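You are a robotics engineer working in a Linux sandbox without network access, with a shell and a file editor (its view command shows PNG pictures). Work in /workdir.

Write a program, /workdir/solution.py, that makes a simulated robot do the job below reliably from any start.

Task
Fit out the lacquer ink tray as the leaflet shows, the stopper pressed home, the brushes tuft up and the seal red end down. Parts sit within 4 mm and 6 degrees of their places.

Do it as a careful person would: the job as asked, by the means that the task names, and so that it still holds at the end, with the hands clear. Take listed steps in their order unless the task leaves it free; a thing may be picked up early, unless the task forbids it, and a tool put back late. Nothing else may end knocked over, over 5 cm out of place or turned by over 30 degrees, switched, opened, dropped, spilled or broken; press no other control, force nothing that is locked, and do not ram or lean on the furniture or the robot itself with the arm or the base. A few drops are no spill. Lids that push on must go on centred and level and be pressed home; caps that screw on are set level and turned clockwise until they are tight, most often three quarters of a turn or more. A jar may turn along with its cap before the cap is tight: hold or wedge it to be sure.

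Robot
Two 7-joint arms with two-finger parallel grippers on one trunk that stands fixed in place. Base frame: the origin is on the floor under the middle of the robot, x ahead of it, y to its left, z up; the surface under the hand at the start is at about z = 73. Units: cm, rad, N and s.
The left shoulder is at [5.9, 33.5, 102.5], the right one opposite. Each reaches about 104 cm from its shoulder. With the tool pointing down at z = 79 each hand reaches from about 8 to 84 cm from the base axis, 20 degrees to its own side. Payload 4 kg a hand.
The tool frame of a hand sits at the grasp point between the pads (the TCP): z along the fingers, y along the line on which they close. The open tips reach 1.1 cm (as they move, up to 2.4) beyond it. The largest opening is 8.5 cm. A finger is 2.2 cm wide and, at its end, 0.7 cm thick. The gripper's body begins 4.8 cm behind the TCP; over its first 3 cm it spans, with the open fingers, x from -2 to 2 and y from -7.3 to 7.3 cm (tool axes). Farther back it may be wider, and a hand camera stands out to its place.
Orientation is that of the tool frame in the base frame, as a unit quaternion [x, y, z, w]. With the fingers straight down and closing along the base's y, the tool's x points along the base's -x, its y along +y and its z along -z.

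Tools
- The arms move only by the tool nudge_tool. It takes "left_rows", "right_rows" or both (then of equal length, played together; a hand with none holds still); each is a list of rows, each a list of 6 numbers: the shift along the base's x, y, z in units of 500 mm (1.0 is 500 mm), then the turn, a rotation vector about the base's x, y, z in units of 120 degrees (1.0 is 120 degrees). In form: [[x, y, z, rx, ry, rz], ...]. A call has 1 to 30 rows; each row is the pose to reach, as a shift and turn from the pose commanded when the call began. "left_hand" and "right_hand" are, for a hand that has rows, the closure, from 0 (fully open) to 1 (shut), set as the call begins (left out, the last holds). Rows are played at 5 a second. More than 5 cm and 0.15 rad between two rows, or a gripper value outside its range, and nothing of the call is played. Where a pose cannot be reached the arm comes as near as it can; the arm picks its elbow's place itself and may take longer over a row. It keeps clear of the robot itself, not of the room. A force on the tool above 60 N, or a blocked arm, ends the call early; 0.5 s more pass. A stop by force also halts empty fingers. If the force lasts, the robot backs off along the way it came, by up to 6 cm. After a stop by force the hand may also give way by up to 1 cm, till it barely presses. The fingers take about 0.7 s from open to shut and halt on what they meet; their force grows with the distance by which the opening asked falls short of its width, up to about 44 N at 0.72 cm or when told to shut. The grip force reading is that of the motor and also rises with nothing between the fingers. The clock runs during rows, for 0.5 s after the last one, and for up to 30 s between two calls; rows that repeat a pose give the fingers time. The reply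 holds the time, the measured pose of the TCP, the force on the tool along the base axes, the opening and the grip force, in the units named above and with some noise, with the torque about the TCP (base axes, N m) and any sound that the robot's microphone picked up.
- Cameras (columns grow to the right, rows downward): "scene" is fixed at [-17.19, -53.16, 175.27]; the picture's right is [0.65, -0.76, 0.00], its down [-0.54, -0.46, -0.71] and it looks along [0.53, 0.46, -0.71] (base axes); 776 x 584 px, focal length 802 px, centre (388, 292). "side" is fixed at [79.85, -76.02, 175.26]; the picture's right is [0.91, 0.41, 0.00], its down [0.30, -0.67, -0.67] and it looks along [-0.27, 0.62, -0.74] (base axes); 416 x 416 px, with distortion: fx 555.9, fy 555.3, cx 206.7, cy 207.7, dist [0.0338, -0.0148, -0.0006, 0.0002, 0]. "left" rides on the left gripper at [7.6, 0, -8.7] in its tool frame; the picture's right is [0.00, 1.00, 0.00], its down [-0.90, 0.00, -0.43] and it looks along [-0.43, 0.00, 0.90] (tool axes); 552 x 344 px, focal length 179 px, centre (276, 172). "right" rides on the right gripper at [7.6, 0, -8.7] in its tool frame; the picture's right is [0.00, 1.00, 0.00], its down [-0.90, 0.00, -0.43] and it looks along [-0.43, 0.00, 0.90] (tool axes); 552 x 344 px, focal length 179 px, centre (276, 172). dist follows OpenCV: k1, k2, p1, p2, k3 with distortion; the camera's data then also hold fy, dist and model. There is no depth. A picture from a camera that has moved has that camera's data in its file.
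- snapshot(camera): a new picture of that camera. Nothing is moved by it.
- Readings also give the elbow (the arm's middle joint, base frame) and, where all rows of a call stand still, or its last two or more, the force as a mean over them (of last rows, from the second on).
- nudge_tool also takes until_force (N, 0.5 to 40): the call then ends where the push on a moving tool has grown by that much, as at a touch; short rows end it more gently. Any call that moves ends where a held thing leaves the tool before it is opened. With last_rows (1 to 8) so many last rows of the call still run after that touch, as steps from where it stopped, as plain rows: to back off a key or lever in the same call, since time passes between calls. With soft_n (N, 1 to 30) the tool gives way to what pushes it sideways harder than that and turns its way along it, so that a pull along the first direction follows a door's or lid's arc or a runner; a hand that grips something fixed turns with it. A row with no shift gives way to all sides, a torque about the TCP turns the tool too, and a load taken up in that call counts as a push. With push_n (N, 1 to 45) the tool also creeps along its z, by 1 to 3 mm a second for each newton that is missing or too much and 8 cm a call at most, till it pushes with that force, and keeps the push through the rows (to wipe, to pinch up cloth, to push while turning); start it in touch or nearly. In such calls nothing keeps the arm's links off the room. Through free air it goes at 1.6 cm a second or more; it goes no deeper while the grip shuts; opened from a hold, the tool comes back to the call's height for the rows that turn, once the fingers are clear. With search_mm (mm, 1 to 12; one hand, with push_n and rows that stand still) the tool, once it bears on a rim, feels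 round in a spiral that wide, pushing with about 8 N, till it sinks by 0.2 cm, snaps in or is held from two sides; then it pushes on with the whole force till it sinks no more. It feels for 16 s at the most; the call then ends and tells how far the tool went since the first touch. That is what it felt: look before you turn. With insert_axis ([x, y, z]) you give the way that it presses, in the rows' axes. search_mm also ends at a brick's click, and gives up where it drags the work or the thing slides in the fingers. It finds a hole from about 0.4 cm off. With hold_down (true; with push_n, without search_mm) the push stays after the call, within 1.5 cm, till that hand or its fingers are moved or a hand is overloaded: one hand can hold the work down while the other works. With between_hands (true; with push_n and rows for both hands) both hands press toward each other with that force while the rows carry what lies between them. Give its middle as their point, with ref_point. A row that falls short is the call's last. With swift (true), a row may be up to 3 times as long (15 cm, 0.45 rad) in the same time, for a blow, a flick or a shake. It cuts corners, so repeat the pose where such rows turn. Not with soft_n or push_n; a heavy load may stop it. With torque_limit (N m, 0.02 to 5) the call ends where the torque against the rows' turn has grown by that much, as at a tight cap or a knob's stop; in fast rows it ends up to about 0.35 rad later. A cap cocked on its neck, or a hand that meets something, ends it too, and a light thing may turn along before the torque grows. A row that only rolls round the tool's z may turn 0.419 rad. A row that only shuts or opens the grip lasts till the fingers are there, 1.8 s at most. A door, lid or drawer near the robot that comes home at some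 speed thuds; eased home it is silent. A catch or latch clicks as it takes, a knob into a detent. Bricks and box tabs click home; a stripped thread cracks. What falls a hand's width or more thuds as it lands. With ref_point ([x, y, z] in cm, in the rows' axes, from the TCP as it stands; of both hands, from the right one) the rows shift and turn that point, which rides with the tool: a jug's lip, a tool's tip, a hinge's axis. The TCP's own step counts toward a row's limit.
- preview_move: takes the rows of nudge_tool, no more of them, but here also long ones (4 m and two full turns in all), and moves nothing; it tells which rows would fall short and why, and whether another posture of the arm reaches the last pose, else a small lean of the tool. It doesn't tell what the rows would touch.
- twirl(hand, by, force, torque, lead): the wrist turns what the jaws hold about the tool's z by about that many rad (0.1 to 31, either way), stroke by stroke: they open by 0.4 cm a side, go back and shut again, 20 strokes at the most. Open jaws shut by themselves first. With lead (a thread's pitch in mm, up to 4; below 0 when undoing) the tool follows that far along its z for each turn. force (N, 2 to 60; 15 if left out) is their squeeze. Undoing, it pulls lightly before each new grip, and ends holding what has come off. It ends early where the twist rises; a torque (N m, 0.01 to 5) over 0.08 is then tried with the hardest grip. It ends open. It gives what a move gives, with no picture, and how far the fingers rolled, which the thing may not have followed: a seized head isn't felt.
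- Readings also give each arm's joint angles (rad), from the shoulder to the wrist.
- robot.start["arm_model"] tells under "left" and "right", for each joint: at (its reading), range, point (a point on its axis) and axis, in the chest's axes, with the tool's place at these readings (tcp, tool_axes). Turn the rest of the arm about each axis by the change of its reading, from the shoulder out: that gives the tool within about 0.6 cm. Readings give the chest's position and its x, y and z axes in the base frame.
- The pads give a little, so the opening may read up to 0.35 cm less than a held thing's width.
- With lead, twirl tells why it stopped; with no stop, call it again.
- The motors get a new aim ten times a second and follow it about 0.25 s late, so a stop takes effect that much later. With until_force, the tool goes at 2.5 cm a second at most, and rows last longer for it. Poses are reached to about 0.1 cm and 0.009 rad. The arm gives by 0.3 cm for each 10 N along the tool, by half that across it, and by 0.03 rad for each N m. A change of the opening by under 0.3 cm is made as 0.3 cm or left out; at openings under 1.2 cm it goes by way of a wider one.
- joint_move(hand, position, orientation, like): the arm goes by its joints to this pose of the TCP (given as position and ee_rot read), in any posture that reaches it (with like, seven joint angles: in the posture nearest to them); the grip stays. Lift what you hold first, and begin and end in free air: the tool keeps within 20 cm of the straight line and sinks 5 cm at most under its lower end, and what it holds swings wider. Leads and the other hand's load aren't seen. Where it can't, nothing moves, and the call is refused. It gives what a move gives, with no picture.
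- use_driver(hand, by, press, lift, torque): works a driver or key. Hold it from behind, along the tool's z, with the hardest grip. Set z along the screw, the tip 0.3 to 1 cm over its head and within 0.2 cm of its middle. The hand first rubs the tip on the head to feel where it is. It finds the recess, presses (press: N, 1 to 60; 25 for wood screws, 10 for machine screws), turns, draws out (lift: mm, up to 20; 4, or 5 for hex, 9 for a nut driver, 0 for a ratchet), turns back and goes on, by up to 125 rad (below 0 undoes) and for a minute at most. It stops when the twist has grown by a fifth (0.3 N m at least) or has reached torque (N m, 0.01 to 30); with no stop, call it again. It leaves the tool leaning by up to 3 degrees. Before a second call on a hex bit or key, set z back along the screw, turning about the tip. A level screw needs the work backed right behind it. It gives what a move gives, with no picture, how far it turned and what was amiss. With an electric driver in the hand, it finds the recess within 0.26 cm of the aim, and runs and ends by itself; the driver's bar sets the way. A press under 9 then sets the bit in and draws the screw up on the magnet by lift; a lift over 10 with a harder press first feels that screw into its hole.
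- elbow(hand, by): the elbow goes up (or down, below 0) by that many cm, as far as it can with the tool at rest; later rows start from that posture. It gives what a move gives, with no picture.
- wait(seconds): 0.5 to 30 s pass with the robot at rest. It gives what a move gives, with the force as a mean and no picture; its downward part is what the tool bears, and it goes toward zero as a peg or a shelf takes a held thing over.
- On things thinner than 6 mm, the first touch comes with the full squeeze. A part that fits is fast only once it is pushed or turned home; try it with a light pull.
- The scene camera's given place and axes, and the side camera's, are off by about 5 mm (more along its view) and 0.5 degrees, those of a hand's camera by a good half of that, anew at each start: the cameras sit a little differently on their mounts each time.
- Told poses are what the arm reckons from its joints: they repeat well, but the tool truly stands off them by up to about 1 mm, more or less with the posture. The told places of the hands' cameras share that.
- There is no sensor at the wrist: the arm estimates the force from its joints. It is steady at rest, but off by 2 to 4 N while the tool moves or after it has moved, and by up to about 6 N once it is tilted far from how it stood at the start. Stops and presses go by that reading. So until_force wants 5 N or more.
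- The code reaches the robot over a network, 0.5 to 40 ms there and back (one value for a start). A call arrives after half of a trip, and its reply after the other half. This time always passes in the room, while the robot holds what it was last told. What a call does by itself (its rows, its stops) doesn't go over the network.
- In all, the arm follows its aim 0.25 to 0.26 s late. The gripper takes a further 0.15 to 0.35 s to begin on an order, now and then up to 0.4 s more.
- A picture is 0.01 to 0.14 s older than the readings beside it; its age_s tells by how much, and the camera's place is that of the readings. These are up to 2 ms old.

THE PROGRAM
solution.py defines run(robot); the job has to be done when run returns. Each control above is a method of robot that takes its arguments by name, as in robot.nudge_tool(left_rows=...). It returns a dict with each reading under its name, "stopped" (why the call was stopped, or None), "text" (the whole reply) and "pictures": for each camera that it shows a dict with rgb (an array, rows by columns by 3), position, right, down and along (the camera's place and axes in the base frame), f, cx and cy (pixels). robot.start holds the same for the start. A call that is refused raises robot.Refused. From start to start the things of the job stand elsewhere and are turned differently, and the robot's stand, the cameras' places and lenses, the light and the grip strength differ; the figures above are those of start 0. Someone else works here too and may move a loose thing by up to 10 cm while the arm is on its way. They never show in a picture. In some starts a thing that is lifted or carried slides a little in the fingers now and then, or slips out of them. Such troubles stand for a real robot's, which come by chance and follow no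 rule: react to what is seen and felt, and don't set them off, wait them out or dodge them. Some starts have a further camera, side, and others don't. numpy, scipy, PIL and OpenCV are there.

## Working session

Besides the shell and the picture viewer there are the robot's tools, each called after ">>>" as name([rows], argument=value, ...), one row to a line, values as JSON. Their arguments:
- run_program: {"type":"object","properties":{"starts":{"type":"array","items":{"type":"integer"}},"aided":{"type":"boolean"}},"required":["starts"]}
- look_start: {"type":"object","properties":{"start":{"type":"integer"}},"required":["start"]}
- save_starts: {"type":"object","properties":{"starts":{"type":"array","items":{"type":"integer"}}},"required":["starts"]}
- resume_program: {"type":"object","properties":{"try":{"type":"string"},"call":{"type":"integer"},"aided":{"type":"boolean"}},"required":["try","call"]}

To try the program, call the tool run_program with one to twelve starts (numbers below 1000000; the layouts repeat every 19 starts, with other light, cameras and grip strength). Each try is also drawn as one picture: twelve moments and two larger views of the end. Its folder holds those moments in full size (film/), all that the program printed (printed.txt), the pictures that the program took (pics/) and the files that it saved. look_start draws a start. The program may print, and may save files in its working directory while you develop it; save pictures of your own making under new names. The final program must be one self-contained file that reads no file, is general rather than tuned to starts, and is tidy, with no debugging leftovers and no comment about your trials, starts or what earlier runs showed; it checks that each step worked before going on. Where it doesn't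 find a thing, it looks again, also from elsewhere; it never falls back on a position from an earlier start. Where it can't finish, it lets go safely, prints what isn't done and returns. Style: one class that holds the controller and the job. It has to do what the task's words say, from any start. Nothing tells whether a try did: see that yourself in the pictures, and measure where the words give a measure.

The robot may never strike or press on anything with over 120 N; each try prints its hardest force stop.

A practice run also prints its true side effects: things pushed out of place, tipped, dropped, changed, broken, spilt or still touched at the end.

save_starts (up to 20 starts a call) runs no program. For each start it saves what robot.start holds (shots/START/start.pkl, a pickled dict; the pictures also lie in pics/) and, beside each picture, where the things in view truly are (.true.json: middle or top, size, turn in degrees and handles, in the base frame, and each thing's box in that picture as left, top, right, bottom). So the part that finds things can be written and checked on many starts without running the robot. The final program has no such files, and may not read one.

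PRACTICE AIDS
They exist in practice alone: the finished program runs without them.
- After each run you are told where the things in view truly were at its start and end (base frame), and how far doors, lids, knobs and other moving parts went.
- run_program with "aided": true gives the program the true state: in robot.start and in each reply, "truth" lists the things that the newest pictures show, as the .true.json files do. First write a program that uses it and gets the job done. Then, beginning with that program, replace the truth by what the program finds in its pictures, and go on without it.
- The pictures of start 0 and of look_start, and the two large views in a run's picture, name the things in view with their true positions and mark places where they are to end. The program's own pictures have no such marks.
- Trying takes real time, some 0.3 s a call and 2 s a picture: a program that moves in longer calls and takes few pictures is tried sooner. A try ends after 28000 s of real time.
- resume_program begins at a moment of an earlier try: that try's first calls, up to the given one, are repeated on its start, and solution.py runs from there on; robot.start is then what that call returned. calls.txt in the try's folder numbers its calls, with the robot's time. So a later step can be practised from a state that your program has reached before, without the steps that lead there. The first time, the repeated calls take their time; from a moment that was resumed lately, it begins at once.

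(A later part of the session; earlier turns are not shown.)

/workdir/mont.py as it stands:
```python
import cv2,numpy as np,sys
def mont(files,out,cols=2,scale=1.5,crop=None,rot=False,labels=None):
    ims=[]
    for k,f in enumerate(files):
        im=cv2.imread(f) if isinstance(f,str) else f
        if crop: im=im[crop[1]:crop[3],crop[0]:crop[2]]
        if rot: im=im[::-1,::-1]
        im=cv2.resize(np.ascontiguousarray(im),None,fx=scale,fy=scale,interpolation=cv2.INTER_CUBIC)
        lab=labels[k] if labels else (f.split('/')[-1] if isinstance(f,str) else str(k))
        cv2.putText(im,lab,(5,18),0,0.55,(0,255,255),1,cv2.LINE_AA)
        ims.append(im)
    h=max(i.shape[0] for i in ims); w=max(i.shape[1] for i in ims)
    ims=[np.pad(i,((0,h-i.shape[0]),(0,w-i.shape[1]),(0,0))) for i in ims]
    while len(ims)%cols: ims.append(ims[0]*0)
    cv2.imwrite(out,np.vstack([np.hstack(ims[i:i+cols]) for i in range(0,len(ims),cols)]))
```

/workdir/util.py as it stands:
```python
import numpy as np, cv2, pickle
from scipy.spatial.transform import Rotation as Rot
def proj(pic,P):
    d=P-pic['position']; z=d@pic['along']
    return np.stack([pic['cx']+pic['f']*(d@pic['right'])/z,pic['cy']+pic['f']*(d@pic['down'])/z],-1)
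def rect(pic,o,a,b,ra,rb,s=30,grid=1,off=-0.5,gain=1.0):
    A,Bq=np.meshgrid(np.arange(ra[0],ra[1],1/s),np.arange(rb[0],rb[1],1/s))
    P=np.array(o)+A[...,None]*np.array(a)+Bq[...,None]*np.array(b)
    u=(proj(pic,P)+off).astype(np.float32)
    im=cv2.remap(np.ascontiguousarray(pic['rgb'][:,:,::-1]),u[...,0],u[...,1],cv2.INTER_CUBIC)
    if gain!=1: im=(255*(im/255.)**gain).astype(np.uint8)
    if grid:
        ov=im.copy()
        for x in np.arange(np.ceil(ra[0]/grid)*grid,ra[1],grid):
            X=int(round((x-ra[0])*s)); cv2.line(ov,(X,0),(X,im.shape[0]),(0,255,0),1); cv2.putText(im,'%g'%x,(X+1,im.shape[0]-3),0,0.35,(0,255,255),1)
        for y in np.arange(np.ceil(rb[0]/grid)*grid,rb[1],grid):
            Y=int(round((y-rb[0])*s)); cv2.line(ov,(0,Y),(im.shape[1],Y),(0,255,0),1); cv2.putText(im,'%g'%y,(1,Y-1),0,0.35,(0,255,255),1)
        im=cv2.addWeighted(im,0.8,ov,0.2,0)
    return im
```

>>> run_program(starts=[0,1,2,3,4,5,6,7,8,9], aided=true)

```text
start 0: the program ran to its end; ended at 54 s after 40 calls; force stops 0; side effects: none; picture: runs/005_start0/film.png
truly, at the start (base frame, cm): short divider middle [65.0, 7.0, 74.6], turned -90.0 degrees; long divider middle [69.0, 7.0, 74.6], turned -90.0 degrees; purple inkstone middle [42.8, 23.3, 75.1], turned 104.0 degrees; ink stick rest middle [54.9, 26.5, 75.1], turned -26.0 degrees; vermilion ink stick middle [68.5, 27.2, 74.6], turned -150.0 degrees; copper water dropper middle [60.9, 38.8, 75.6], turned 118.0 degrees; seal paste pot middle [47.0, -19.0, 75.1], turned 77.0 degrees; blue porcelain lid middle [71.9, -19.2, 74.9], turned -88.0 degrees; walnut brush stand middle [50.0, -8.0, 75.7], turned -90.0 degrees; bamboo writing brush middle [65.0, -10.0, 83.8], turned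 -90.0 degrees; black writing brush middle [65.0, -16.0, 83.0], turned -90.0 degrees; red writing brush middle [65.0, -22.0, 82.1], turned -90.0 degrees; green stone seal middle [57.2, -21.2, 77.0], turned -158.0 degrees; brass stopper middle [69.3, 38.1, 74.6], turned 3.0 degrees; lacquer ink tray middle [51.0, 7.0, 74.9], turned -90.0 degrees; ink kit board middle [55.0, 7.0, 75.0], turned -90.0 degrees
truly, at the end (base frame, cm): short divider middle [65.0, 7.0, 74.6], turned -90.0 degrees; long divider middle [69.0, 7.0, 74.6], turned -90.0 degrees; purple inkstone middle [42.8, 23.3, 75.1], turned 104.0 degrees; ink stick rest middle [54.9, 26.5, 75.1], turned -26.0 degrees; vermilion ink stick middle [68.5, 27.2, 74.6], turned -150.0 degrees; copper water dropper middle [60.9, 38.8, 75.6], turned 118.0 degrees; seal paste pot middle [47.0, -19.0, 75.1], turned 77.0 degrees; blue porcelain lid middle [71.9, -19.2, 74.9], turned -88.0 degrees; walnut brush stand middle [50.0, -8.0, 75.7], turned -90.0 degrees; bamboo writing brush middle [65.0, -10.0, 83.8], turned -90.0 degrees; black writing brush middle [65.0, -16.0, 83.0], turned -90.0 degrees; red writing brush middle [65.0, -22.0, 82.1], turned -90.0 degrees; green stone seal middle [57.2, -21.2, 77.0], turned -158.0 degrees; brass stopper middle [69.3, 38.1, 74.6], turned 3.0 degrees; lacquer ink tray middle [51.0, 7.0, 74.9], turned -90.0 degrees; ink kit board middle [55.0, 7.0, 75.0], turned -90.0 degrees
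left [54.  7. 85.] [ 0.04 -0.05  0.04] [ 0.     0.002 -0.004] None [0.129, 0.862, -0.693, 1.396, 0.576, 1.093, 2.229] 8.52
left [51. 10. 85.] [0.03 0.04 0.04] [-0.001  0.004  0.   ] None [0.278, 0.695, -0.311, 1.567, 0.244, 0.92, 0.901] 8.52
left [48.  7. 86.] [-0.06 -0.04  0.02] [0.002 0.002 0.   ] None [0.59, 0.63, 0.058, 1.611, -0.042, 0.904, -0.342] 8.52
left [51. 10. 84.] [ 0.07  0.   -0.02] [ 0.002 -0.     0.002] None [-0.129, 0.782, -0.639, 1.663, 0.136, 0.747, 1.306] 8.52
left [49.  7. 83.] [-0.05 -0.07  0.  ] [-0.003  0.003 -0.005] None [0.354, 0.641, -0.459, 1.922, 1.004, 0.583, 1.602] 8.52
right [54.  7. 85.] [ 0.04 -0.01 -0.07] [0. 0. 0.] None [0.339, 1.11, -0.974, 1.023, 0.859, 1.372, 1.998] 8.52
right [51.  4. 85.] [-0.04  0.01  0.09] [-0.003 -0.    -0.   ] None [0.358, 0.934, -0.702, 1.236, 0.599, 1.18, 0.492] 8.52
right [48.  7. 86.] [0.03 0.   0.  ] [-0.002 -0.002 -0.   ] None [0.567, 0.841, -0.384, 1.246, 0.319, 1.112, -0.801] 8.52
right [51.  4. 84.] [-0.05 -0.07 -0.05] [ 0.002  0.001 -0.002] None [0.028, 0.998, -0.958, 1.456, 0.597, 0.866, 0.75] 8.52
right [49.  7. 83.] [0.03 0.07 0.06] [-0.003 -0.001  0.004] None [0.419, 0.934, -0.859, 1.553, 1.197, 1.044, 1.435] 8.52

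start 1: the program ran to its end; ended at 56 s after 40 calls; force stops 0; side effects: none; picture: runs/005_start1/film.png
truly, at the start (base frame, cm): short divider middle [60.0, 2.0, 74.6], turned -90.0 degrees; long divider middle [64.0, 2.0, 74.6], turned -90.0 degrees; purple inkstone middle [42.5, 18.5, 75.1], turned -90.0 degrees; ink stick rest middle [38.4, 31.5, 75.1], turned 82.0 degrees; vermilion ink stick middle [64.6, 18.1, 74.6], turned -7.0 degrees; copper water dropper middle [57.0, 32.4, 75.6], turned 42.0 degrees; seal paste pot middle [34.9, -21.8, 75.1], turned 76.0 degrees; blue porcelain lid middle [46.3, -23.5, 75.2], turned 115.0 degrees; walnut brush stand middle [45.0, -13.0, 75.7], turned -90.0 degrees; bamboo writing brush middle [60.0, -15.0, 83.8], turned -90.0 degrees; black writing brush middle [60.0, -21.0, 83.0], turned -90.0 degrees; red writing brush middle [60.0, -27.0, 82.1], turned -90.0 degrees; green stone seal middle [60.4, -30.7, 77.0], turned 11.0 degrees; brass stopper middle [50.9, 23.8, 74.6], turned 105.0 degrees; lacquer ink tray middle [46.0, 2.0, 74.9], turned -90.0 degrees; ink kit board middle [50.0, 2.0, 75.0], turned -90.0 degrees
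truly, at the end (base frame, cm): short divider middle [60.0, 2.0, 74.6], turned -90.0 degrees; long divider middle [64.0, 2.0, 74.6], turned -90.0 degrees; purple inkstone middle [42.5, 18.5, 75.1], turned -90.0 degrees; ink stick rest middle [38.4, 31.5, 75.1], turned 82.0 degrees; vermilion ink stick middle [64.6, 18.1, 74.6], turned -7.0 degrees; copper water dropper middle [57.0, 32.4, 75.6], turned 42.0 degrees; seal paste pot middle [34.9, -21.8, 75.1], turned 76.0 degrees; blue porcelain lid middle [46.3, -23.5, 75.2], turned 115.0 degrees; walnut brush stand middle [45.0, -13.0, 75.7], turned -90.0 degrees; bamboo writing brush middle [60.0, -15.0, 83.8], turned -90.0 degrees; black writing brush middle [60.0, -21.0, 83.0], turned -90.0 degrees; red writing brush middle [60.0, -27.0, 82.1], turned -90.0 degrees; green stone seal middle [60.4, -30.7, 77.0], turned 11.0 degrees; brass stopper middle [50.9, 23.8, 74.6], turned 105.0 degrees; lacquer ink tray middle [46.0, 2.0, 74.9], turned -90.0 degrees; ink kit board middle [50.0, 2.0, 75.0], turned -90.0 degrees
left [49.  2. 85.] [ 0.05 -0.01 -0.01] [ 0.002 -0.002  0.   ] None [0.431, 0.744, -0.332, 1.471, 0.274, 0.97, 2.306] 8.51
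left [46.  5. 85.] [-0.04 -0.02  0.05] [-0.    -0.006  0.003] None [0.675, 0.63, 0.101, 1.651, -0.075, 0.86, 1.023] 8.51
left [43.  2. 86.] [ 0.02  0.04 -0.06] [-0.004  0.     0.002] None [0.995, 0.637, 0.475, 1.67, -0.354, 0.92, -0.211] 8.51
left [46.  5. 84.] [ 0.02 -0.05  0.02] [ 0.    -0.005 -0.001] None [0.23, 0.641, -0.248, 1.791, -0.312, 0.658, 1.567] 8.51
left [44.  2. 83.] [ 0.02  0.   -0.02] [ 0.004 -0.001  0.003] None [0.855, 0.581, 0.016, 1.937, 0.595, 0.459, 1.782] 8.51
right [49.  2. 85.] [-0.03  0.03 -0.04] [-0.002  0.    -0.004] None [0.232, 0.967, -0.932, 1.358, 0.789, 1.204, 1.908] 8.51
right [46. -1. 85.] [ 0.05 -0.02  0.02] [-0.001 -0.001  0.006] None [0.33, 0.766, -0.588, 1.538, 0.482, 0.986, 0.518] 8.51
right [43.  2. 86.] [0.02 0.02 0.01] [-0.002 -0.    -0.004] None [0.613, 0.677, -0.234, 1.545, 0.182, 0.942, -0.733] 8.51
right [46. -1. 84.] [-0.02 -0.01  0.05] [ 0.002  0.001 -0.   ] None [-0.052, 0.853, -0.883, 1.712, 0.471, 0.703, 0.822] 8.51
right [44.  2. 83.] [-0.04  0.02 -0.05] [ 0.004 -0.005  0.003] None [0.417, 0.782, -0.768, 1.822, 1.183, 0.883, 1.293] 8.51

start 2: the program ran to its end; ended at 55 s after 40 calls; force stops 0; side effects: none; picture: runs/005_start2/film.png
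truly, at the start (base frame, cm): short divider middle [60.0, 2.0, 74.6], turned -90.0 degrees; long divider middle [57.9, 5.9, 74.6], turned -92.0 degrees; purple inkstone middle [45.9, 16.9, 75.1], turned -73.0 degrees; ink stick rest middle [41.3, 31.7, 75.1], turned 22.0 degrees; vermilion ink stick middle [61.0, 22.1, 75.0], turned 163.0 degrees; copper water dropper middle [51.5, 30.4, 75.6], turned -176.0 degrees; seal paste pot middle [46.7, -19.6, 75.1], turned -6.0 degrees; blue porcelain lid middle [40.7, -29.1, 75.2], turned -32.0 degrees; walnut brush stand middle [45.0, -13.0, 75.7], turned -90.0 degrees; bamboo writing brush middle [60.0, -15.0, 83.8], turned -90.0 degrees; black writing brush middle [60.0, -21.0, 83.0], turned -90.0 degrees; red writing brush middle [60.0, -27.0, 82.1], turned -90.0 degrees; green stone seal middle [65.6, -11.7, 77.0], turned -179.0 degrees; brass stopper middle [62.7, 32.6, 74.6], turned 105.0 degrees; lacquer ink tray middle [46.0, 2.0, 74.9], turned -90.0 degrees; ink kit board middle [50.0, 2.0, 75.0], turned -90.0 degrees
truly, at the end (base frame, cm): short divider middle [60.0, 2.0, 74.6], turned -90.0 degrees; long divider middle [57.9, 5.9, 74.6], turned -92.0 degrees; purple inkstone middle [45.9, 16.9, 75.1], turned -73.0 degrees; ink stick rest middle [41.3, 31.7, 75.1], turned 22.0 degrees; vermilion ink stick middle [61.0, 22.1, 75.0], turned 163.0 degrees; copper water dropper middle [51.5, 30.4, 75.6], turned -176.0 degrees; seal paste pot middle [46.7, -19.6, 75.1], turned -6.0 degrees; blue porcelain lid middle [40.7, -29.1, 75.2], turned -32.0 degrees; walnut brush stand middle [45.0, -13.0, 75.7], turned -90.0 degrees; bamboo writing brush middle [60.0, -15.0, 83.8], turned -90.0 degrees; black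 writing brush middle [60.0, -21.0, 83.0], turned -90.0 degrees; red writing brush middle [60.0, -27.0, 82.1], turned -90.0 degrees; green stone seal middle [65.6, -11.7, 77.0], turned -179.0 degrees; brass stopper middle [62.7, 32.6, 74.6], turned 105.0 degrees; lacquer ink tray middle [46.0, 2.0, 74.9], turned -90.0 degrees; ink kit board middle [50.0, 2.0, 75.0], turned -90.0 degrees
left [49.  2. 85.] [-0.01  0.04 -0.06] [0. 0. 0.] None [0.314, 0.789, -0.545, 1.47, 0.449, 1.011, 2.173] 8.5
left [46.  5. 85.] [ 0.03 -0.03  0.  ] [-0.001  0.004  0.003] None [0.504, 0.646, -0.159, 1.635, 0.12, 0.871, 0.859] 8.5
left [43.  2. 86.] [0.03 0.   0.05] [ 0.006 -0.003 -0.002] None [0.848, 0.613, 0.232, 1.658, -0.164, 0.892, -0.377] 8.5
left [46.  5. 84.] [-0.01  0.   -0.03] [-0.001  0.     0.003] None [0.075, 0.688, -0.487, 1.784, -0.059, 0.632, 1.339] 8.5
left [44.  2. 83.] [-0.07 -0.01  0.03] [ 0.007 -0.003 -0.005] None [0.672, 0.602, -0.253, 1.932, 0.86, 0.557, 1.552] 8.5
right [49.  2. 85.] [0.   0.07 0.01] [ 0.006 -0.002  0.006] None [0.213, 0.983, -0.976, 1.365, 0.826, 1.215, 1.892] 8.5
right [46. -1. 85.] [0.03 0.   0.05] [ 0.006  0.    -0.   ] None [0.291, 0.784, -0.656, 1.539, 0.532, 1.0, 0.473] 8.5
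right [43.  2. 86.] [-0.03 -0.03 -0.04] [ 0.001  0.008 -0.006] None [0.581, 0.684, -0.281, 1.543, 0.209, 0.948, -0.756] 8.5
right [46. -1. 84.] [0.04 0.02 0.05] [ 0.003 -0.001  0.002] None [-0.068, 0.869, -0.918, 1.712, 0.518, 0.714, 0.787] 8.5
right [44.  2. 83.] [-0.03  0.01 -0.01] [ 0.004 -0.001  0.001] None [0.393, 0.799, -0.81, 1.817, 1.201, 0.913, 1.285] 8.5

start 3: the program ran to its end; ended at 48 s after 40 calls; force stops 0; side effects: none; picture: runs/005_start3/film.png
truly, at the start (base frame, cm): short divider middle [58.2, -6.6, 74.6], turned -81.0 degrees; long divider middle [64.0, -13.0, 74.6], turned -90.0 degrees; purple inkstone middle [42.5, 3.5, 75.1], turned -90.0 degrees; ink stick rest middle [45.4, 12.4, 75.1], turned -74.0 degrees; vermilion ink stick middle [55.0, 16.1, 74.6], turned -11.0 degrees; copper water dropper middle [67.6, 13.9, 75.3], turned 46.0 degrees; seal paste pot middle [67.1, -41.9, 74.9], turned 147.0 degrees; blue porcelain lid middle [37.0, -47.0, 74.9], turned -8.0 degrees; walnut brush stand middle [46.8, -40.9, 75.7], turned -178.0 degrees; bamboo writing brush middle [60.0, -30.0, 83.8], turned -90.0 degrees; black writing brush middle [60.0, -36.0, 83.0], turned -90.0 degrees; red writing brush middle [60.0, -42.0, 82.1], turned -90.0 degrees; green stone seal middle [55.7, -25.6, 77.0], turned -89.0 degrees; brass stopper middle [54.5, 8.2, 74.6], turned 50.0 degrees; lacquer ink tray middle [46.0, -13.0, 74.9], turned -90.0 degrees; ink kit board middle [50.0, -13.0, 75.0], turned -90.0 degrees
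truly, at the end (base frame, cm): short divider middle [58.2, -6.6, 74.6], turned -81.0 degrees; long divider middle [64.0, -13.0, 74.6], turned -90.0 degrees; purple inkstone middle [42.5, 3.5, 75.1], turned -90.0 degrees; ink stick rest middle [45.4, 12.4, 75.1], turned -74.0 degrees; vermilion ink stick middle [55.0, 16.1, 74.6], turned -11.0 degrees; copper water dropper middle [67.6, 13.9, 75.3], turned 46.0 degrees; seal paste pot middle [67.1, -41.9, 74.9], turned 147.0 degrees; blue porcelain lid middle [37.0, -47.0, 74.9], turned -8.0 degrees; walnut brush stand middle [46.8, -40.9, 75.7], turned -178.0 degrees; bamboo writing brush middle [60.0, -30.0, 83.8], turned -90.0 degrees; black writing brush middle [60.0, -36.0, 83.0], turned -90.0 degrees; red writing brush middle [60.0, -42.0, 82.1], turned -90.0 degrees; green stone seal middle [55.7, -25.6, 77.0], turned -89.0 degrees; brass stopper middle [54.5, 8.2, 74.6], turned 50.0 degrees; lacquer ink tray middle [46.0, -13.0, 74.9], turned -90.0 degrees; ink kit board middle [50.0, -13.0, 75.0], turned -90.0 degrees
left [ 49. -13.  85.] [-0.03 -0.04 -0.08] [0. 0. 0.] None [0.721, 0.949, -0.232, 1.012, 0.202, 1.201, 2.211] 8.53
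left [ 46. -10.  85.] [0.   0.07 0.05] [-0.003  0.     0.   ] None [0.885, 0.827, 0.133, 1.244, -0.113, 1.077, 0.829] 8.53
left [ 43. -13.  86.] [ 0.02 -0.03  0.  ] [-0.004  0.004  0.   ] None [1.121, 0.855, 0.473, 1.22, -0.389, 1.155, -0.457] 8.53
left [ 46. -10.  84.] [-0.01 -0.01 -0.01] [ 0.    -0.005  0.001] None [0.571, 0.761, -0.154, 1.51, -0.298, 0.724, 1.279] 8.53
left [ 44. -13.  83.] [0.   0.02 0.  ] [ 0.     0.005 -0.002] None [1.011, 0.78, -0.03, 1.492, 0.475, 0.744, 1.78] 8.53
right [ 49. -13.  85.] [ 0.   -0.02  0.01] [-0.004  0.002 -0.002] None [1.03, 0.794, 0.995, 1.717, -0.749, 1.065, -2.923] 8.53
right [ 46. -16.  85.] [ 1.74  1.72 -0.02] [-0.001  0.004  0.947] None [1.105, 1.569, 2.061, 1.78, -1.454, 2.049, -3.061] 8.53
right [ 43. -13.  86.] [ 4.68 -1.38 -0.99] [-2.000e-03 -8.000e-03  2.335e+00] None [1.105, 1.566, 2.059, 1.791, -1.456, 2.047, -3.06] 8.53
right [ 46. -16.  84.] [1.58 1.53 0.99] [-0.301 -0.19   0.749] None [1.105, 1.566, 2.059, 1.792, -1.452, 2.047, -3.063] 8.53
right [ 44. -13.  83.] [0.1  0.   0.07] [-0.001 -0.001  0.004] None [1.445, 1.55, 1.991, 2.206, -1.546, 1.646, -2.377] 8.53

start 4: the program ran to its end; ended at 48 s after 40 calls; force stops 0; side effects: none; picture: runs/005_start4/film.png
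truly, at the start (base frame, cm): short divider middle [55.0, -8.0, 74.6], turned -90.0 degrees; long divider middle [60.3, -15.7, 74.6], turned 93.0 degrees; purple inkstone middle [37.5, 8.5, 75.1], turned -90.0 degrees; ink stick rest middle [35.0, 19.6, 75.1], turned -32.0 degrees; vermilion ink stick middle [54.0, 12.1, 74.9], turned -71.0 degrees; copper water dropper middle [50.4, 21.7, 75.6], turned -13.0 degrees; seal paste pot middle [47.6, -39.7, 75.1], turned 82.0 degrees; blue porcelain lid middle [37.9, -40.5, 75.2], turned -95.0 degrees; walnut brush stand middle [40.0, -23.0, 75.7], turned -90.0 degrees; bamboo writing brush middle [55.0, -25.0, 83.8], turned -90.0 degrees; black writing brush middle [55.0, -31.0, 83.0], turned -90.0 degrees; red writing brush middle [55.0, -37.0, 82.1], turned -90.0 degrees; green stone seal middle [32.6, -29.0, 77.0], turned -131.0 degrees; brass stopper middle [50.1, 4.4, 74.6], turned 145.0 degrees; ink tray leaflet middle [73.0, -7.7, 86.3], turned -91.0 degrees; ink kit board middle [45.0, -8.0, 75.0], turned -90.0 degrees
truly, at the end (base frame, cm): short divider middle [55.0, -8.0, 74.6], turned -90.0 degrees; long divider middle [60.3, -15.7, 74.6], turned 93.0 degrees; purple inkstone middle [37.5, 8.5, 75.1], turned -90.0 degrees; ink stick rest middle [35.0, 19.6, 75.1], turned -32.0 degrees; vermilion ink stick middle [54.0, 12.1, 74.9], turned -71.0 degrees; copper water dropper middle [50.4, 21.7, 75.6], turned -13.0 degrees; seal paste pot middle [47.6, -39.7, 75.1], turned 82.0 degrees; blue porcelain lid middle [37.9, -40.5, 75.2], turned -95.0 degrees; walnut brush stand middle [40.0, -23.0, 75.7], turned -90.0 degrees; bamboo writing brush middle [55.0, -25.0, 83.8], turned -90.0 degrees; black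 writing brush middle [55.0, -31.0, 83.0], turned -90.0 degrees; red writing brush middle [55.0, -37.0, 82.1], turned -90.0 degrees; green stone seal middle [32.6, -29.0, 77.0], turned -131.0 degrees; brass stopper middle [50.1, 4.4, 74.6], turned 145.0 degrees; lacquer ink tray middle [41.0, -8.0, 74.9], turned -90.0 degrees; ink kit board middle [45.0, -8.0, 75.0], turned -90.0 degrees
left [44. -8. 85.] [-0.01 -0.14 -0.02] [0. 0. 0.] None [0.607, 0.817, -0.405, 1.346, 0.339, 1.047, 2.075] 8.51
left [41. -5. 85.] [-0.01  0.06 -0.02] [-0.001  0.001  0.003] None [0.82, 0.686, -0.003, 1.538, 0.0, 0.918, 0.747] 8.51
left [38. -8. 86.] [0.05 0.05 0.04] [ 0.002 -0.    -0.002] None [1.129, 0.695, 0.375, 1.52, -0.284, 0.983, -0.497] 8.51
left [41. -5. 84.] [-0.01 -0.04  0.  ] [ 0.003 -0.005  0.003] None [0.414, 0.667, -0.349, 1.765, -0.162, 0.574, 1.199] 8.51
left [39. -8. 83.] [0.01 0.01 0.01] [0.006 0.007 0.001] None [0.963, 0.675, -0.157, 1.74, 0.668, 0.681, 1.546] 8.51
right [44. -8. 85.] [ 0.04  0.03 -0.04] [ 0.002 -0.002  0.   ] None [1.293, 0.883, 1.229, 1.794, -0.916, 1.166, -2.902] 8.51
right [ 41. -11.  85.] [2.  1.9 0. ] [-0.004  0.004  1.055] None [1.276, 1.569, 2.072, 1.838, -1.421, 2.049, -3.058] 8.51
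right [38. -8. 86.] [ 4.97 -1.17 -0.98] [-1.000e-03  8.000e-03  2.441e+00] None [1.274, 1.567, 2.07, 1.84, -1.419, 2.049, -3.065] 8.51
right [ 41. -11.  84.] [1.89 1.65 1.02] [-0.286 -0.203  0.853] None [1.269, 1.562, 2.065, 1.848, -1.419, 2.051, -3.06] 8.51
right [39. -8. 83.] [-0.03  0.01  0.03] [ 0.001 -0.005 -0.004] None [1.653, 1.58, 2.023, 2.222, -1.494, 1.639, -2.569] 8.51

start 5: the program ran to its end; ended at 56 s after 40 calls; force stops 0; side effects: none; picture: runs/005_start5/film.png
truly, at the start (base frame, cm): short divider middle [77.4, 25.6, 74.4], turned -1.0 degrees; long divider middle [74.0, 2.0, 74.6], turned -90.0 degrees; purple inkstone middle [55.9, 19.9, 75.1], turned -75.0 degrees; ink stick rest middle [47.3, 31.5, 75.1], turned -137.0 degrees; vermilion ink stick middle [57.6, 32.6, 74.6], turned 160.0 degrees; copper water dropper middle [65.8, 29.4, 75.6], turned 71.0 degrees; seal paste pot middle [58.8, -31.6, 75.0], turned 147.0 degrees; blue porcelain lid middle [61.2, -18.0, 75.2], turned -138.0 degrees; walnut brush stand middle [56.5, -10.7, 75.7], turned -90.0 degrees; bamboo writing brush middle [70.0, -15.0, 83.8], turned -90.0 degrees; black writing brush middle [70.0, -21.0, 83.0], turned -90.0 degrees; red writing brush middle [70.0, -27.0, 82.1], turned -90.0 degrees; green stone seal middle [73.8, -29.5, 77.0], turned 112.0 degrees; brass stopper middle [69.7, 1.9, 74.6], turned -47.0 degrees; lacquer ink tray middle [56.0, 2.0, 74.9], turned -90.0 degrees; ink kit board middle [60.0, 2.0, 75.0], turned -90.0 degrees
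truly, at the end (base frame, cm): short divider middle [77.4, 25.6, 74.4], turned -1.0 degrees; long divider middle [74.0, 2.0, 74.6], turned -90.0 degrees; purple inkstone middle [55.9, 19.9, 75.1], turned -75.0 degrees; ink stick rest middle [47.3, 31.5, 75.1], turned -137.0 degrees; vermilion ink stick middle [57.6, 32.6, 74.6], turned 160.0 degrees; copper water dropper middle [65.8, 29.4, 75.6], turned 71.0 degrees; seal paste pot middle [58.8, -31.6, 75.0], turned 147.0 degrees; blue porcelain lid middle [61.2, -18.0, 75.2], turned -138.0 degrees; walnut brush stand middle [56.5, -10.7, 75.7], turned -90.0 degrees; bamboo writing brush middle [70.0, -15.0, 83.8], turned -90.0 degrees; black writing brush middle [70.0, -21.0, 83.0], turned -90.0 degrees; red writing brush middle [70.0, -27.0, 82.1], turned -90.0 degrees; green stone seal middle [73.8, -29.5, 77.0], turned 112.0 degrees; brass stopper middle [69.7, 1.9, 74.6], turned -47.0 degrees; lacquer ink tray middle [56.0, 2.0, 74.9], turned -90.0 degrees; ink kit board middle [60.0, 2.0, 75.0], turned -90.0 degrees
left [59.  2. 85.] [ 0.04 -0.06  0.  ] [0.002 0.    0.002] None [0.304, 0.958, -0.522, 1.084, 0.452, 1.206, 2.346] 8.53
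left [56.  5. 85.] [ 0.02 -0.04 -0.05] [-0.004  0.001  0.   ] None [0.415, 0.81, -0.173, 1.297, 0.138, 1.045, 0.967] 8.53
left [53.  2. 86.] [0.01 0.06 0.07] [ 0.002  0.002 -0.002] None [0.689, 0.768, 0.202, 1.337, -0.161, 1.056, -0.286] 8.53
left [56.  5. 84.] [-0.02 -0.01  0.03] [ 0.002 -0.     0.002] None [0.072, 0.843, -0.461, 1.428, -0.002, 0.853, 1.367] 8.53
left [54.  2. 83.] [ 0.03 -0.05 -0.04] [ 0.002 -0.001  0.   ] None [0.492, 0.726, -0.314, 1.676, 0.778, 0.634, 1.831] 8.53
right [59.  2. 85.] [ 0.06 -0.02  0.  ] [0.004 0.    0.   ] None [0.239, 1.138, -1.002, 0.967, 0.885, 1.403, 2.124] 8.53
right [56. -1. 85.] [0.06 0.01 0.03] [-0.001  0.001  0.001] None [0.236, 0.972, -0.745, 1.178, 0.641, 1.22, 0.606] 8.53
right [53.  2. 86.] [-0.07  0.01 -0.04] [ 0.002 -0.004 -0.   ] None [0.428, 0.859, -0.431, 1.227, 0.36, 1.124, -0.703] 8.53
right [56. -1. 84.] [0.04 0.   0.  ] [-0.002 -0.003 -0.003] None [-0.07, 1.047, -0.988, 1.358, 0.604, 0.96, 0.883] 8.53
right [54.  2. 83.] [-0.01 -0.01  0.03] [ 0.    -0.003  0.   ] None [0.262, 0.944, -0.894, 1.567, 1.232, 1.014, 1.538] 8.53

start 6: the program ran to its end; ended at 53 s after 40 calls; force stops 0; side effects: none; picture: runs/005_start6/film.png
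truly, at the start (base frame, cm): short divider middle [65.0, 2.0, 74.6], turned -90.0 degrees; long divider middle [69.0, 2.0, 74.6], turned -90.0 degrees; purple inkstone middle [47.5, 18.5, 75.1], turned -90.0 degrees; ink stick rest middle [45.6, 32.7, 75.1], turned 23.0 degrees; vermilion ink stick middle [60.5, 15.3, 75.0], turned -69.0 degrees; copper water dropper middle [58.3, 33.6, 75.6], turned -124.0 degrees; seal paste pot middle [40.6, -24.7, 75.1], turned 81.0 degrees; blue porcelain lid middle [51.5, -28.8, 75.2], turned -99.0 degrees; walnut brush stand middle [52.0, -12.1, 75.7], turned -100.0 degrees; bamboo writing brush middle [65.0, -15.0, 83.8], turned -90.0 degrees; black writing brush middle [65.0, -21.0, 83.0], turned -90.0 degrees; red writing brush middle [65.0, -27.0, 82.1], turned -90.0 degrees; green stone seal middle [71.6, -32.2, 76.1], turned 136.0 degrees; brass stopper middle [62.5, 22.8, 74.6], turned -34.0 degrees; lacquer ink tray middle [51.0, 2.0, 74.9], turned -90.0 degrees; ink kit board middle [55.0, 2.0, 75.0], turned -90.0 degrees
truly, at the end (base frame, cm): short divider middle [65.0, 2.0, 74.6], turned -90.0 degrees; long divider middle [69.0, 2.0, 74.6], turned -90.0 degrees; purple inkstone middle [47.5, 18.5, 75.1], turned -90.0 degrees; ink stick rest middle [45.6, 32.7, 75.1], turned 23.0 degrees; vermilion ink stick middle [60.5, 15.3, 75.0], turned -69.0 degrees; copper water dropper middle [58.3, 33.6, 75.6], turned -124.0 degrees; seal paste pot middle [40.6, -24.7, 75.1], turned 81.0 degrees; blue porcelain lid middle [51.5, -28.8, 75.2], turned -99.0 degrees; walnut brush stand middle [52.0, -12.1, 75.7], turned -100.0 degrees; bamboo writing brush middle [65.0, -15.0, 83.8], turned -90.0 degrees; black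 writing brush middle [65.0, -21.0, 83.0], turned -90.0 degrees; red writing brush middle [65.0, -27.0, 82.1], turned -90.0 degrees; green stone seal middle [71.6, -32.2, 76.1], turned 136.0 degrees; brass stopper middle [62.5, 22.8, 74.6], turned -34.0 degrees; lacquer ink tray middle [51.0, 2.0, 74.9], turned -90.0 degrees; ink kit board middle [55.0, 2.0, 75.0], turned -90.0 degrees
left [54.  2. 85.] [ 0.04 -0.06  0.02] [-0.002  0.004  0.   ] None [0.155, 0.983, -0.895, 1.281, 0.757, 1.223, 2.068] 8.51
left [51.  5. 85.] [0.08 0.05 0.06] [ 0.     0.003 -0.003] None [0.239, 0.792, -0.557, 1.463, 0.456, 1.019, 0.67] 8.51
left [48.  2. 86.] [-0.08 -0.05 -0.05] [-0. -0.  0.] None [0.525, 0.695, -0.185, 1.501, 0.145, 0.958, -0.578] 8.51
left [51.  5. 84.] [ 0.07  0.07 -0.01] [0.003 0.002 0.002] None [-0.124, 0.888, -0.846, 1.599, 0.407, 0.792, 1.002] 8.51
left [49.  2. 83.] [-0.03 -0.01  0.07] [-0.005  0.001 -0.007] None [0.297, 0.768, -0.723, 1.805, 1.147, 0.806, 1.468] 8.51
right [54.  2. 85.] [ 0.05 -0.01 -0.11] [0.002 0.    0.   ] None [0.209, 1.072, -1.012, 1.178, 0.874, 1.321, 1.99] 8.51
right [51. -1. 85.] [-0.03  0.04  0.12] [-0.003 -0.     0.003] None [0.257, 0.874, -0.7, 1.368, 0.586, 1.112, 0.532] 8.51
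right [48.  2. 86.] [ 0.03 -0.05 -0.03] [ 0.002 -0.002 -0.004] None [0.492, 0.766, -0.36, 1.396, 0.29, 1.028, -0.737] 8.51
right [51. -1. 84.] [-0.03  0.   -0.06] [ 0.002 -0.005  0.001] None [-0.087, 0.969, -0.974, 1.548, 0.59, 0.838, 0.81] 8.51
right [49.  2. 83.] [-0.02  0.07  0.07] [-0.004 -0.001 -0.003] None [0.311, 0.881, -0.874, 1.691, 1.223, 0.986, 1.408] 8.51

start 7: the program ran to its end; ended at 41 s after 40 calls; force stops 0; side effects: none; picture: runs/005_start7/film.png
truly, at the start (base frame, cm): short divider middle [66.5, -29.4, 74.6], turned -4.0 degrees; long divider middle [79.0, -8.0, 74.6], turned -90.0 degrees; purple inkstone middle [52.8, 9.5, 75.1], turned -75.0 degrees; ink stick rest middle [51.0, 21.5, 75.1], turned 39.0 degrees; vermilion ink stick middle [73.7, 8.2, 75.2], turned -23.0 degrees; copper water dropper middle [65.1, 6.3, 75.6], turned 156.0 degrees; seal paste pot middle [68.1, -39.9, 75.1], turned 107.0 degrees; blue porcelain lid middle [50.6, -40.2, 75.2], turned 140.0 degrees; walnut brush stand middle [60.0, -23.0, 75.7], turned -90.0 degrees; bamboo writing brush middle [75.0, -25.0, 83.8], turned -90.0 degrees; black writing brush middle [75.0, -31.0, 83.0], turned -90.0 degrees; red writing brush middle [75.0, -37.0, 82.1], turned -90.0 degrees; green stone seal middle [56.7, -34.1, 77.0], turned 12.0 degrees; brass stopper middle [62.8, 15.8, 74.6], turned -62.0 degrees; lacquer ink tray middle [61.0, -8.0, 74.9], turned -90.0 degrees; ink kit board middle [65.0, -8.0, 75.0], turned -90.0 degrees
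truly, at the end (base frame, cm): short divider middle [66.5, -29.4, 74.6], turned -4.0 degrees; long divider middle [79.0, -8.0, 74.6], turned -90.0 degrees; purple inkstone middle [52.8, 9.5, 75.1], turned -75.0 degrees; ink stick rest middle [51.0, 21.5, 75.1], turned 39.0 degrees; vermilion ink stick middle [73.7, 8.2, 75.2], turned -23.0 degrees; copper water dropper middle [65.1, 6.3, 75.6], turned 156.0 degrees; seal paste pot middle [68.1, -39.9, 75.1], turned 107.0 degrees; blue porcelain lid middle [50.6, -40.2, 75.2], turned 140.0 degrees; walnut brush stand middle [60.0, -23.0, 75.7], turned -90.0 degrees; bamboo writing brush middle [75.0, -25.0, 83.8], turned -90.0 degrees; black writing brush middle [75.0, -31.0, 83.0], turned -90.0 degrees; red writing brush middle [75.0, -37.0, 82.1], turned -90.0 degrees; green stone seal middle [56.7, -34.1, 77.0], turned 12.0 degrees; brass stopper middle [62.8, 15.8, 74.6], turned -62.0 degrees; ink kit board middle [65.0, -8.0, 75.0], turned -90.0 degrees; lacquer ink tray middle [61.0, -8.0, 74.9], turned -90.0 degrees
left [61.55624003 -6.25987437 85.        ] [-0.01 -0.   -0.1 ] [0. 0. 0.] None [0.543, 1.101, -0.248, 0.677, 0.223, 1.381, 2.442] 8.52
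left [61. -5. 85.] [ 0.05 -0.02  0.08] [-0.003  0.    -0.003] None [0.606, 1.042, 0.014, 0.775, -0.014, 1.323, 0.977] 8.52
left [58. -8. 86.] [ 0.   -0.01 -0.03] [0.    0.002 0.002] None [0.768, 1.021, 0.298, 0.81, -0.262, 1.342, -0.375] 8.52
left [61. -5. 84.] [-0.02  0.02  0.03] [-0.002  0.    -0.004] None [0.344, 0.986, -0.25, 1.031, -0.15, 1.038, 1.347] 8.52
left [59. -8. 83.] [-0.04  0.02  0.07] [ 0.002 -0.001 -0.002] None [0.675, 0.897, -0.185, 1.251, 0.541, 0.819, 2.032] 8.52
right [64. -8. 85.] [  1.07 -24.16  11.92] [ 0.03  -0.002  0.066] None [3.06, -0.733, 3.058, 1.03, 0.026, 1.381, -3.061] 8.52
right [ 61. -11.  85.] [  4.11 -21.16  11.85] [ 0.025 -0.025  1.637] None [3.058, -0.735, 3.056, 1.03, 0.026, 1.379, -3.061] 8.52
right [58. -8. 86.] [  7.09 -24.06  10.85] [ 0.004 -0.048  3.033] None [3.06, -0.735, 3.054, 1.031, 0.028, 1.379, -3.063] 8.52
right [ 61. -11.  84.] [  4.09 -20.98  12.75] [-0.202 -0.328  1.439] None [3.054, -0.737, 3.051, 1.031, 0.021, 1.379, -3.061] 8.52
right [59. -8. 83.] [  6.05 -23.85  13.64] [0.028 0.349 0.072] None [3.056, -0.737, 3.051, 1.035, 0.021, 1.375, -3.063] 8.52

start 8: the program ran to its end; ended at 54 s after 40 calls; force stops 0; side effects: none; picture: runs/005_start8/film.png
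truly, at the start (base frame, cm): short divider middle [75.0, -8.0, 74.6], turned -90.0 degrees; long divider middle [79.0, -8.0, 74.6], turned -90.0 degrees; purple inkstone middle [57.5, 8.5, 75.1], turned -90.0 degrees; ink stick rest middle [53.8, 20.2, 75.1], turned -68.0 degrees; vermilion ink stick middle [76.7, 13.2, 75.0], turned 121.0 degrees; copper water dropper middle [71.5, 22.0, 75.6], turned 77.0 degrees; seal paste pot middle [66.4, -41.3, 75.1], turned 78.0 degrees; blue porcelain lid middle [54.8, -29.8, 75.2], turned -156.0 degrees; walnut brush stand middle [60.0, -23.0, 75.7], turned -90.0 degrees; bamboo writing brush middle [75.0, -25.0, 83.8], turned -90.0 degrees; black writing brush middle [75.0, -31.0, 83.0], turned -90.0 degrees; red writing brush middle [75.0, -37.0, 82.1], turned -90.0 degrees; green stone seal middle [51.3, -39.4, 77.0], turned -55.0 degrees; brass stopper middle [72.8, 5.6, 74.6], turned 58.0 degrees; lacquer ink tray middle [61.0, -8.0, 74.9], turned -90.0 degrees; ink kit board middle [65.0, -8.0, 75.0], turned -90.0 degrees
truly, at the end (base frame, cm): short divider middle [75.0, -8.0, 74.6], turned -90.0 degrees; long divider middle [79.0, -8.0, 74.6], turned -90.0 degrees; purple inkstone middle [57.5, 8.5, 75.1], turned -90.0 degrees; ink stick rest middle [53.8, 20.2, 75.1], turned -68.0 degrees; vermilion ink stick middle [76.7, 13.2, 75.0], turned 121.0 degrees; copper water dropper middle [71.5, 22.0, 75.6], turned 77.0 degrees; seal paste pot middle [66.4, -41.3, 75.1], turned 78.0 degrees; blue porcelain lid middle [54.8, -29.8, 75.2], turned -156.0 degrees; walnut brush stand middle [60.0, -23.0, 75.7], turned -90.0 degrees; bamboo writing brush middle [75.0, -25.0, 83.8], turned -90.0 degrees; black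 writing brush middle [75.0, -31.0, 83.0], turned -90.0 degrees; red writing brush middle [75.0, -37.0, 82.1], turned -90.0 degrees; green stone seal middle [51.3, -39.4, 77.0], turned -55.0 degrees; brass stopper middle [72.8, 5.6, 74.6], turned 58.0 degrees; lacquer ink tray middle [61.0, -8.0, 74.9], turned -90.0 degrees; ink kit board middle [65.0, -8.0, 75.0], turned -90.0 degrees
left [61.55624003 -6.25987437 85.        ] [-0.05  0.03 -0.02] [0. 0. 0.] None [0.557, 1.094, -0.199, 0.682, 0.18, 1.377, 2.459] 8.5
left [61. -5. 85.] [-0.05 -0.08 -0.02] [-0.001  0.004  0.003] None [0.634, 1.045, 0.098, 0.771, -0.091, 1.332, 1.005] 8.5
left [58. -8. 86.] [0.05 0.07 0.  ] [-0.    -0.002 -0.006] None [0.784, 1.021, 0.344, 0.817, -0.298, 1.34, -0.349] 8.5
left [61. -5. 84.] [ 0.02 -0.01  0.06] [ 0.006 -0.008  0.005] None [0.372, 0.977, -0.192, 1.037, -0.195, 1.037, 1.36] 8.5
left [59. -8. 83.] [-0.05 -0.08 -0.02] [0.004 0.007 0.001] None [0.71, 0.895, -0.112, 1.243, 0.459, 0.81, 2.084] 8.5
right [64. -8. 85.] [-0.33 -1.04  1.31] [-0.002  0.002 -0.002] None [3.061, -1.304, 1.632, 1.056, 1.309, 1.651, 2.161] 8.5
right [ 61. -11.  85.] [0.06 0.06 0.01] [-0.007  0.004 -0.001] None [2.988, -1.216, 1.785, 1.227, 1.166, 1.506, 0.548] 8.5
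right [58. -8. 86.] [-0.03 -0.08 -0.02] [-0.006 -0.001  0.004] None [3.053, -1.08, 1.97, 1.299, 0.983, 1.37, -0.867] 8.5
right [ 61. -11.  84.] [-0.03  0.04 -0.07] [0.007 0.004 0.002] None [2.763, -1.372, 1.592, 1.323, 1.112, 1.354, 0.827] 8.5
right [59. -8. 83.] [0.02 0.06 0.1 ] [ 0.004 -0.005 -0.001] None [2.958, -1.237, 1.707, 1.695, 1.613, 1.372, 1.611] 8.5

start 9: the program ran to its end; ended at 55 s after 40 calls; force stops 0; side effects: none; picture: runs/005_start9/film.png
truly, at the start (base frame, cm): short divider middle [65.0, -3.0, 74.6], turned -90.0 degrees; long divider middle [69.0, -3.0, 74.6], turned -90.0 degrees; purple inkstone middle [40.0, 13.2, 75.1], turned -174.0 degrees; ink stick rest middle [41.4, 26.9, 75.1], turned -169.0 degrees; vermilion ink stick middle [52.7, 13.3, 74.6], turned 23.0 degrees; copper water dropper middle [58.0, 26.0, 75.6], turned -173.0 degrees; seal paste pot middle [70.7, -35.3, 75.1], turned 42.0 degrees; blue porcelain lid middle [55.3, -33.9, 75.2], turned 26.0 degrees; walnut brush stand middle [47.0, -21.1, 75.7], turned 64.0 degrees; bamboo writing brush middle [65.0, -20.0, 83.8], turned -90.0 degrees; black writing brush middle [65.0, -26.0, 83.0], turned -90.0 degrees; red writing brush middle [65.0, -32.0, 82.1], turned -90.0 degrees; green stone seal middle [48.9, -33.5, 77.0], turned -9.0 degrees; brass stopper middle [50.0, 23.6, 74.6], turned -26.0 degrees; lacquer ink tray middle [51.0, -3.0, 74.9], turned -90.0 degrees; ink kit board middle [55.0, -3.0, 75.0], turned -90.0 degrees
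truly, at the end (base frame, cm): short divider middle [65.0, -3.0, 74.6], turned -90.0 degrees; long divider middle [69.0, -3.0, 74.6], turned -90.0 degrees; purple inkstone middle [40.0, 13.2, 75.1], turned -174.0 degrees; ink stick rest middle [41.4, 26.9, 75.1], turned -169.0 degrees; vermilion ink stick middle [52.7, 13.3, 74.6], turned 23.0 degrees; copper water dropper middle [58.0, 26.0, 75.6], turned -173.0 degrees; seal paste pot middle [70.7, -35.3, 75.1], turned 42.0 degrees; blue porcelain lid middle [55.3, -33.9, 75.2], turned 26.0 degrees; walnut brush stand middle [47.0, -21.1, 75.7], turned 64.0 degrees; bamboo writing brush middle [65.0, -20.0, 83.8], turned -90.0 degrees; black writing brush middle [65.0, -26.0, 83.0], turned -90.0 degrees; red writing brush middle [65.0, -32.0, 82.1], turned -90.0 degrees; green stone seal middle [48.9, -33.5, 77.0], turned -9.0 degrees; brass stopper middle [50.0, 23.6, 74.6], turned -26.0 degrees; lacquer ink tray middle [51.0, -3.0, 74.9], turned -90.0 degrees; ink kit board middle [55.0, -3.0, 75.0], turned -90.0 degrees
left [54. -3. 85.] [-0.03  0.   -0.02] [0.    0.002 0.002] None [0.389, 0.932, -0.555, 1.157, 0.475, 1.175, 2.201] 8.51
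left [51.  0. 85.] [0.04 0.06 0.02] [-0.001  0.004  0.001] None [0.522, 0.782, -0.194, 1.358, 0.157, 1.018, 0.826] 8.51
left [48. -3. 86.] [-0.02 -0.06  0.06] [0.006 0.001 0.   ] None [0.813, 0.749, 0.187, 1.374, -0.141, 1.037, -0.428] 8.51
left [51.  0. 84.] [ 0.02  0.06 -0.02] [-0.002  0.001  0.   ] None [0.15, 0.805, -0.506, 1.538, 0.035, 0.75, 1.225] 8.51
left [49. -3. 83.] [-0.02 -0.09  0.01] [-0.002  0.001  0.002] None [0.62, 0.726, -0.344, 1.681, 0.817, 0.691, 1.662] 8.51
right [54. -3. 85.] [ 0.01 -0.04 -0.01] [ 0.006  0.    -0.002] None [0.059, 1.075, -1.131, 1.312, 0.958, 1.321, 1.96] 8.51
right [51. -6. 85.] [ 0.01 -0.01  0.  ] [-0.004  0.001  0.001] None [0.082, 0.881, -0.853, 1.48, 0.709, 1.11, 0.496] 8.51
right [48. -3. 86.] [0.07 0.03 0.03] [ 0.    -0.002  0.002] None [0.318, 0.738, -0.513, 1.513, 0.407, 0.997, -0.766] 8.51
right [51. -6. 84.] [-0.01  0.06 -0.01] [-0.001 -0.004 -0.003] None [-0.237, 0.995, -1.08, 1.62, 0.686, 0.871, 0.796] 8.51
right [49. -3. 83.] [-0.07  0.   -0.03] [-0.002  0.003  0.002] None [0.14, 0.895, -1.007, 1.819, 1.328, 1.014, 1.368] 8.51
```

```bash
cd /workdir; python3 -c "
from mont import *
from util import *
ims=[];lab=[]
for s in (0,2,3,4,5,7,9):
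    V=pickle.load(open(f'runs/005_start{s}/views.pkl','rb'))['views']
    for i in (0,1,10):
        ims.append(V[i]['pic']['rgb'][:,:,::-1]); lab.append(f'{s}:{i}')
mont(ims,'v/a.png',3,1.15,crop=(60,0,492,215),labels=lab)
"
```

```text
(no output)
```

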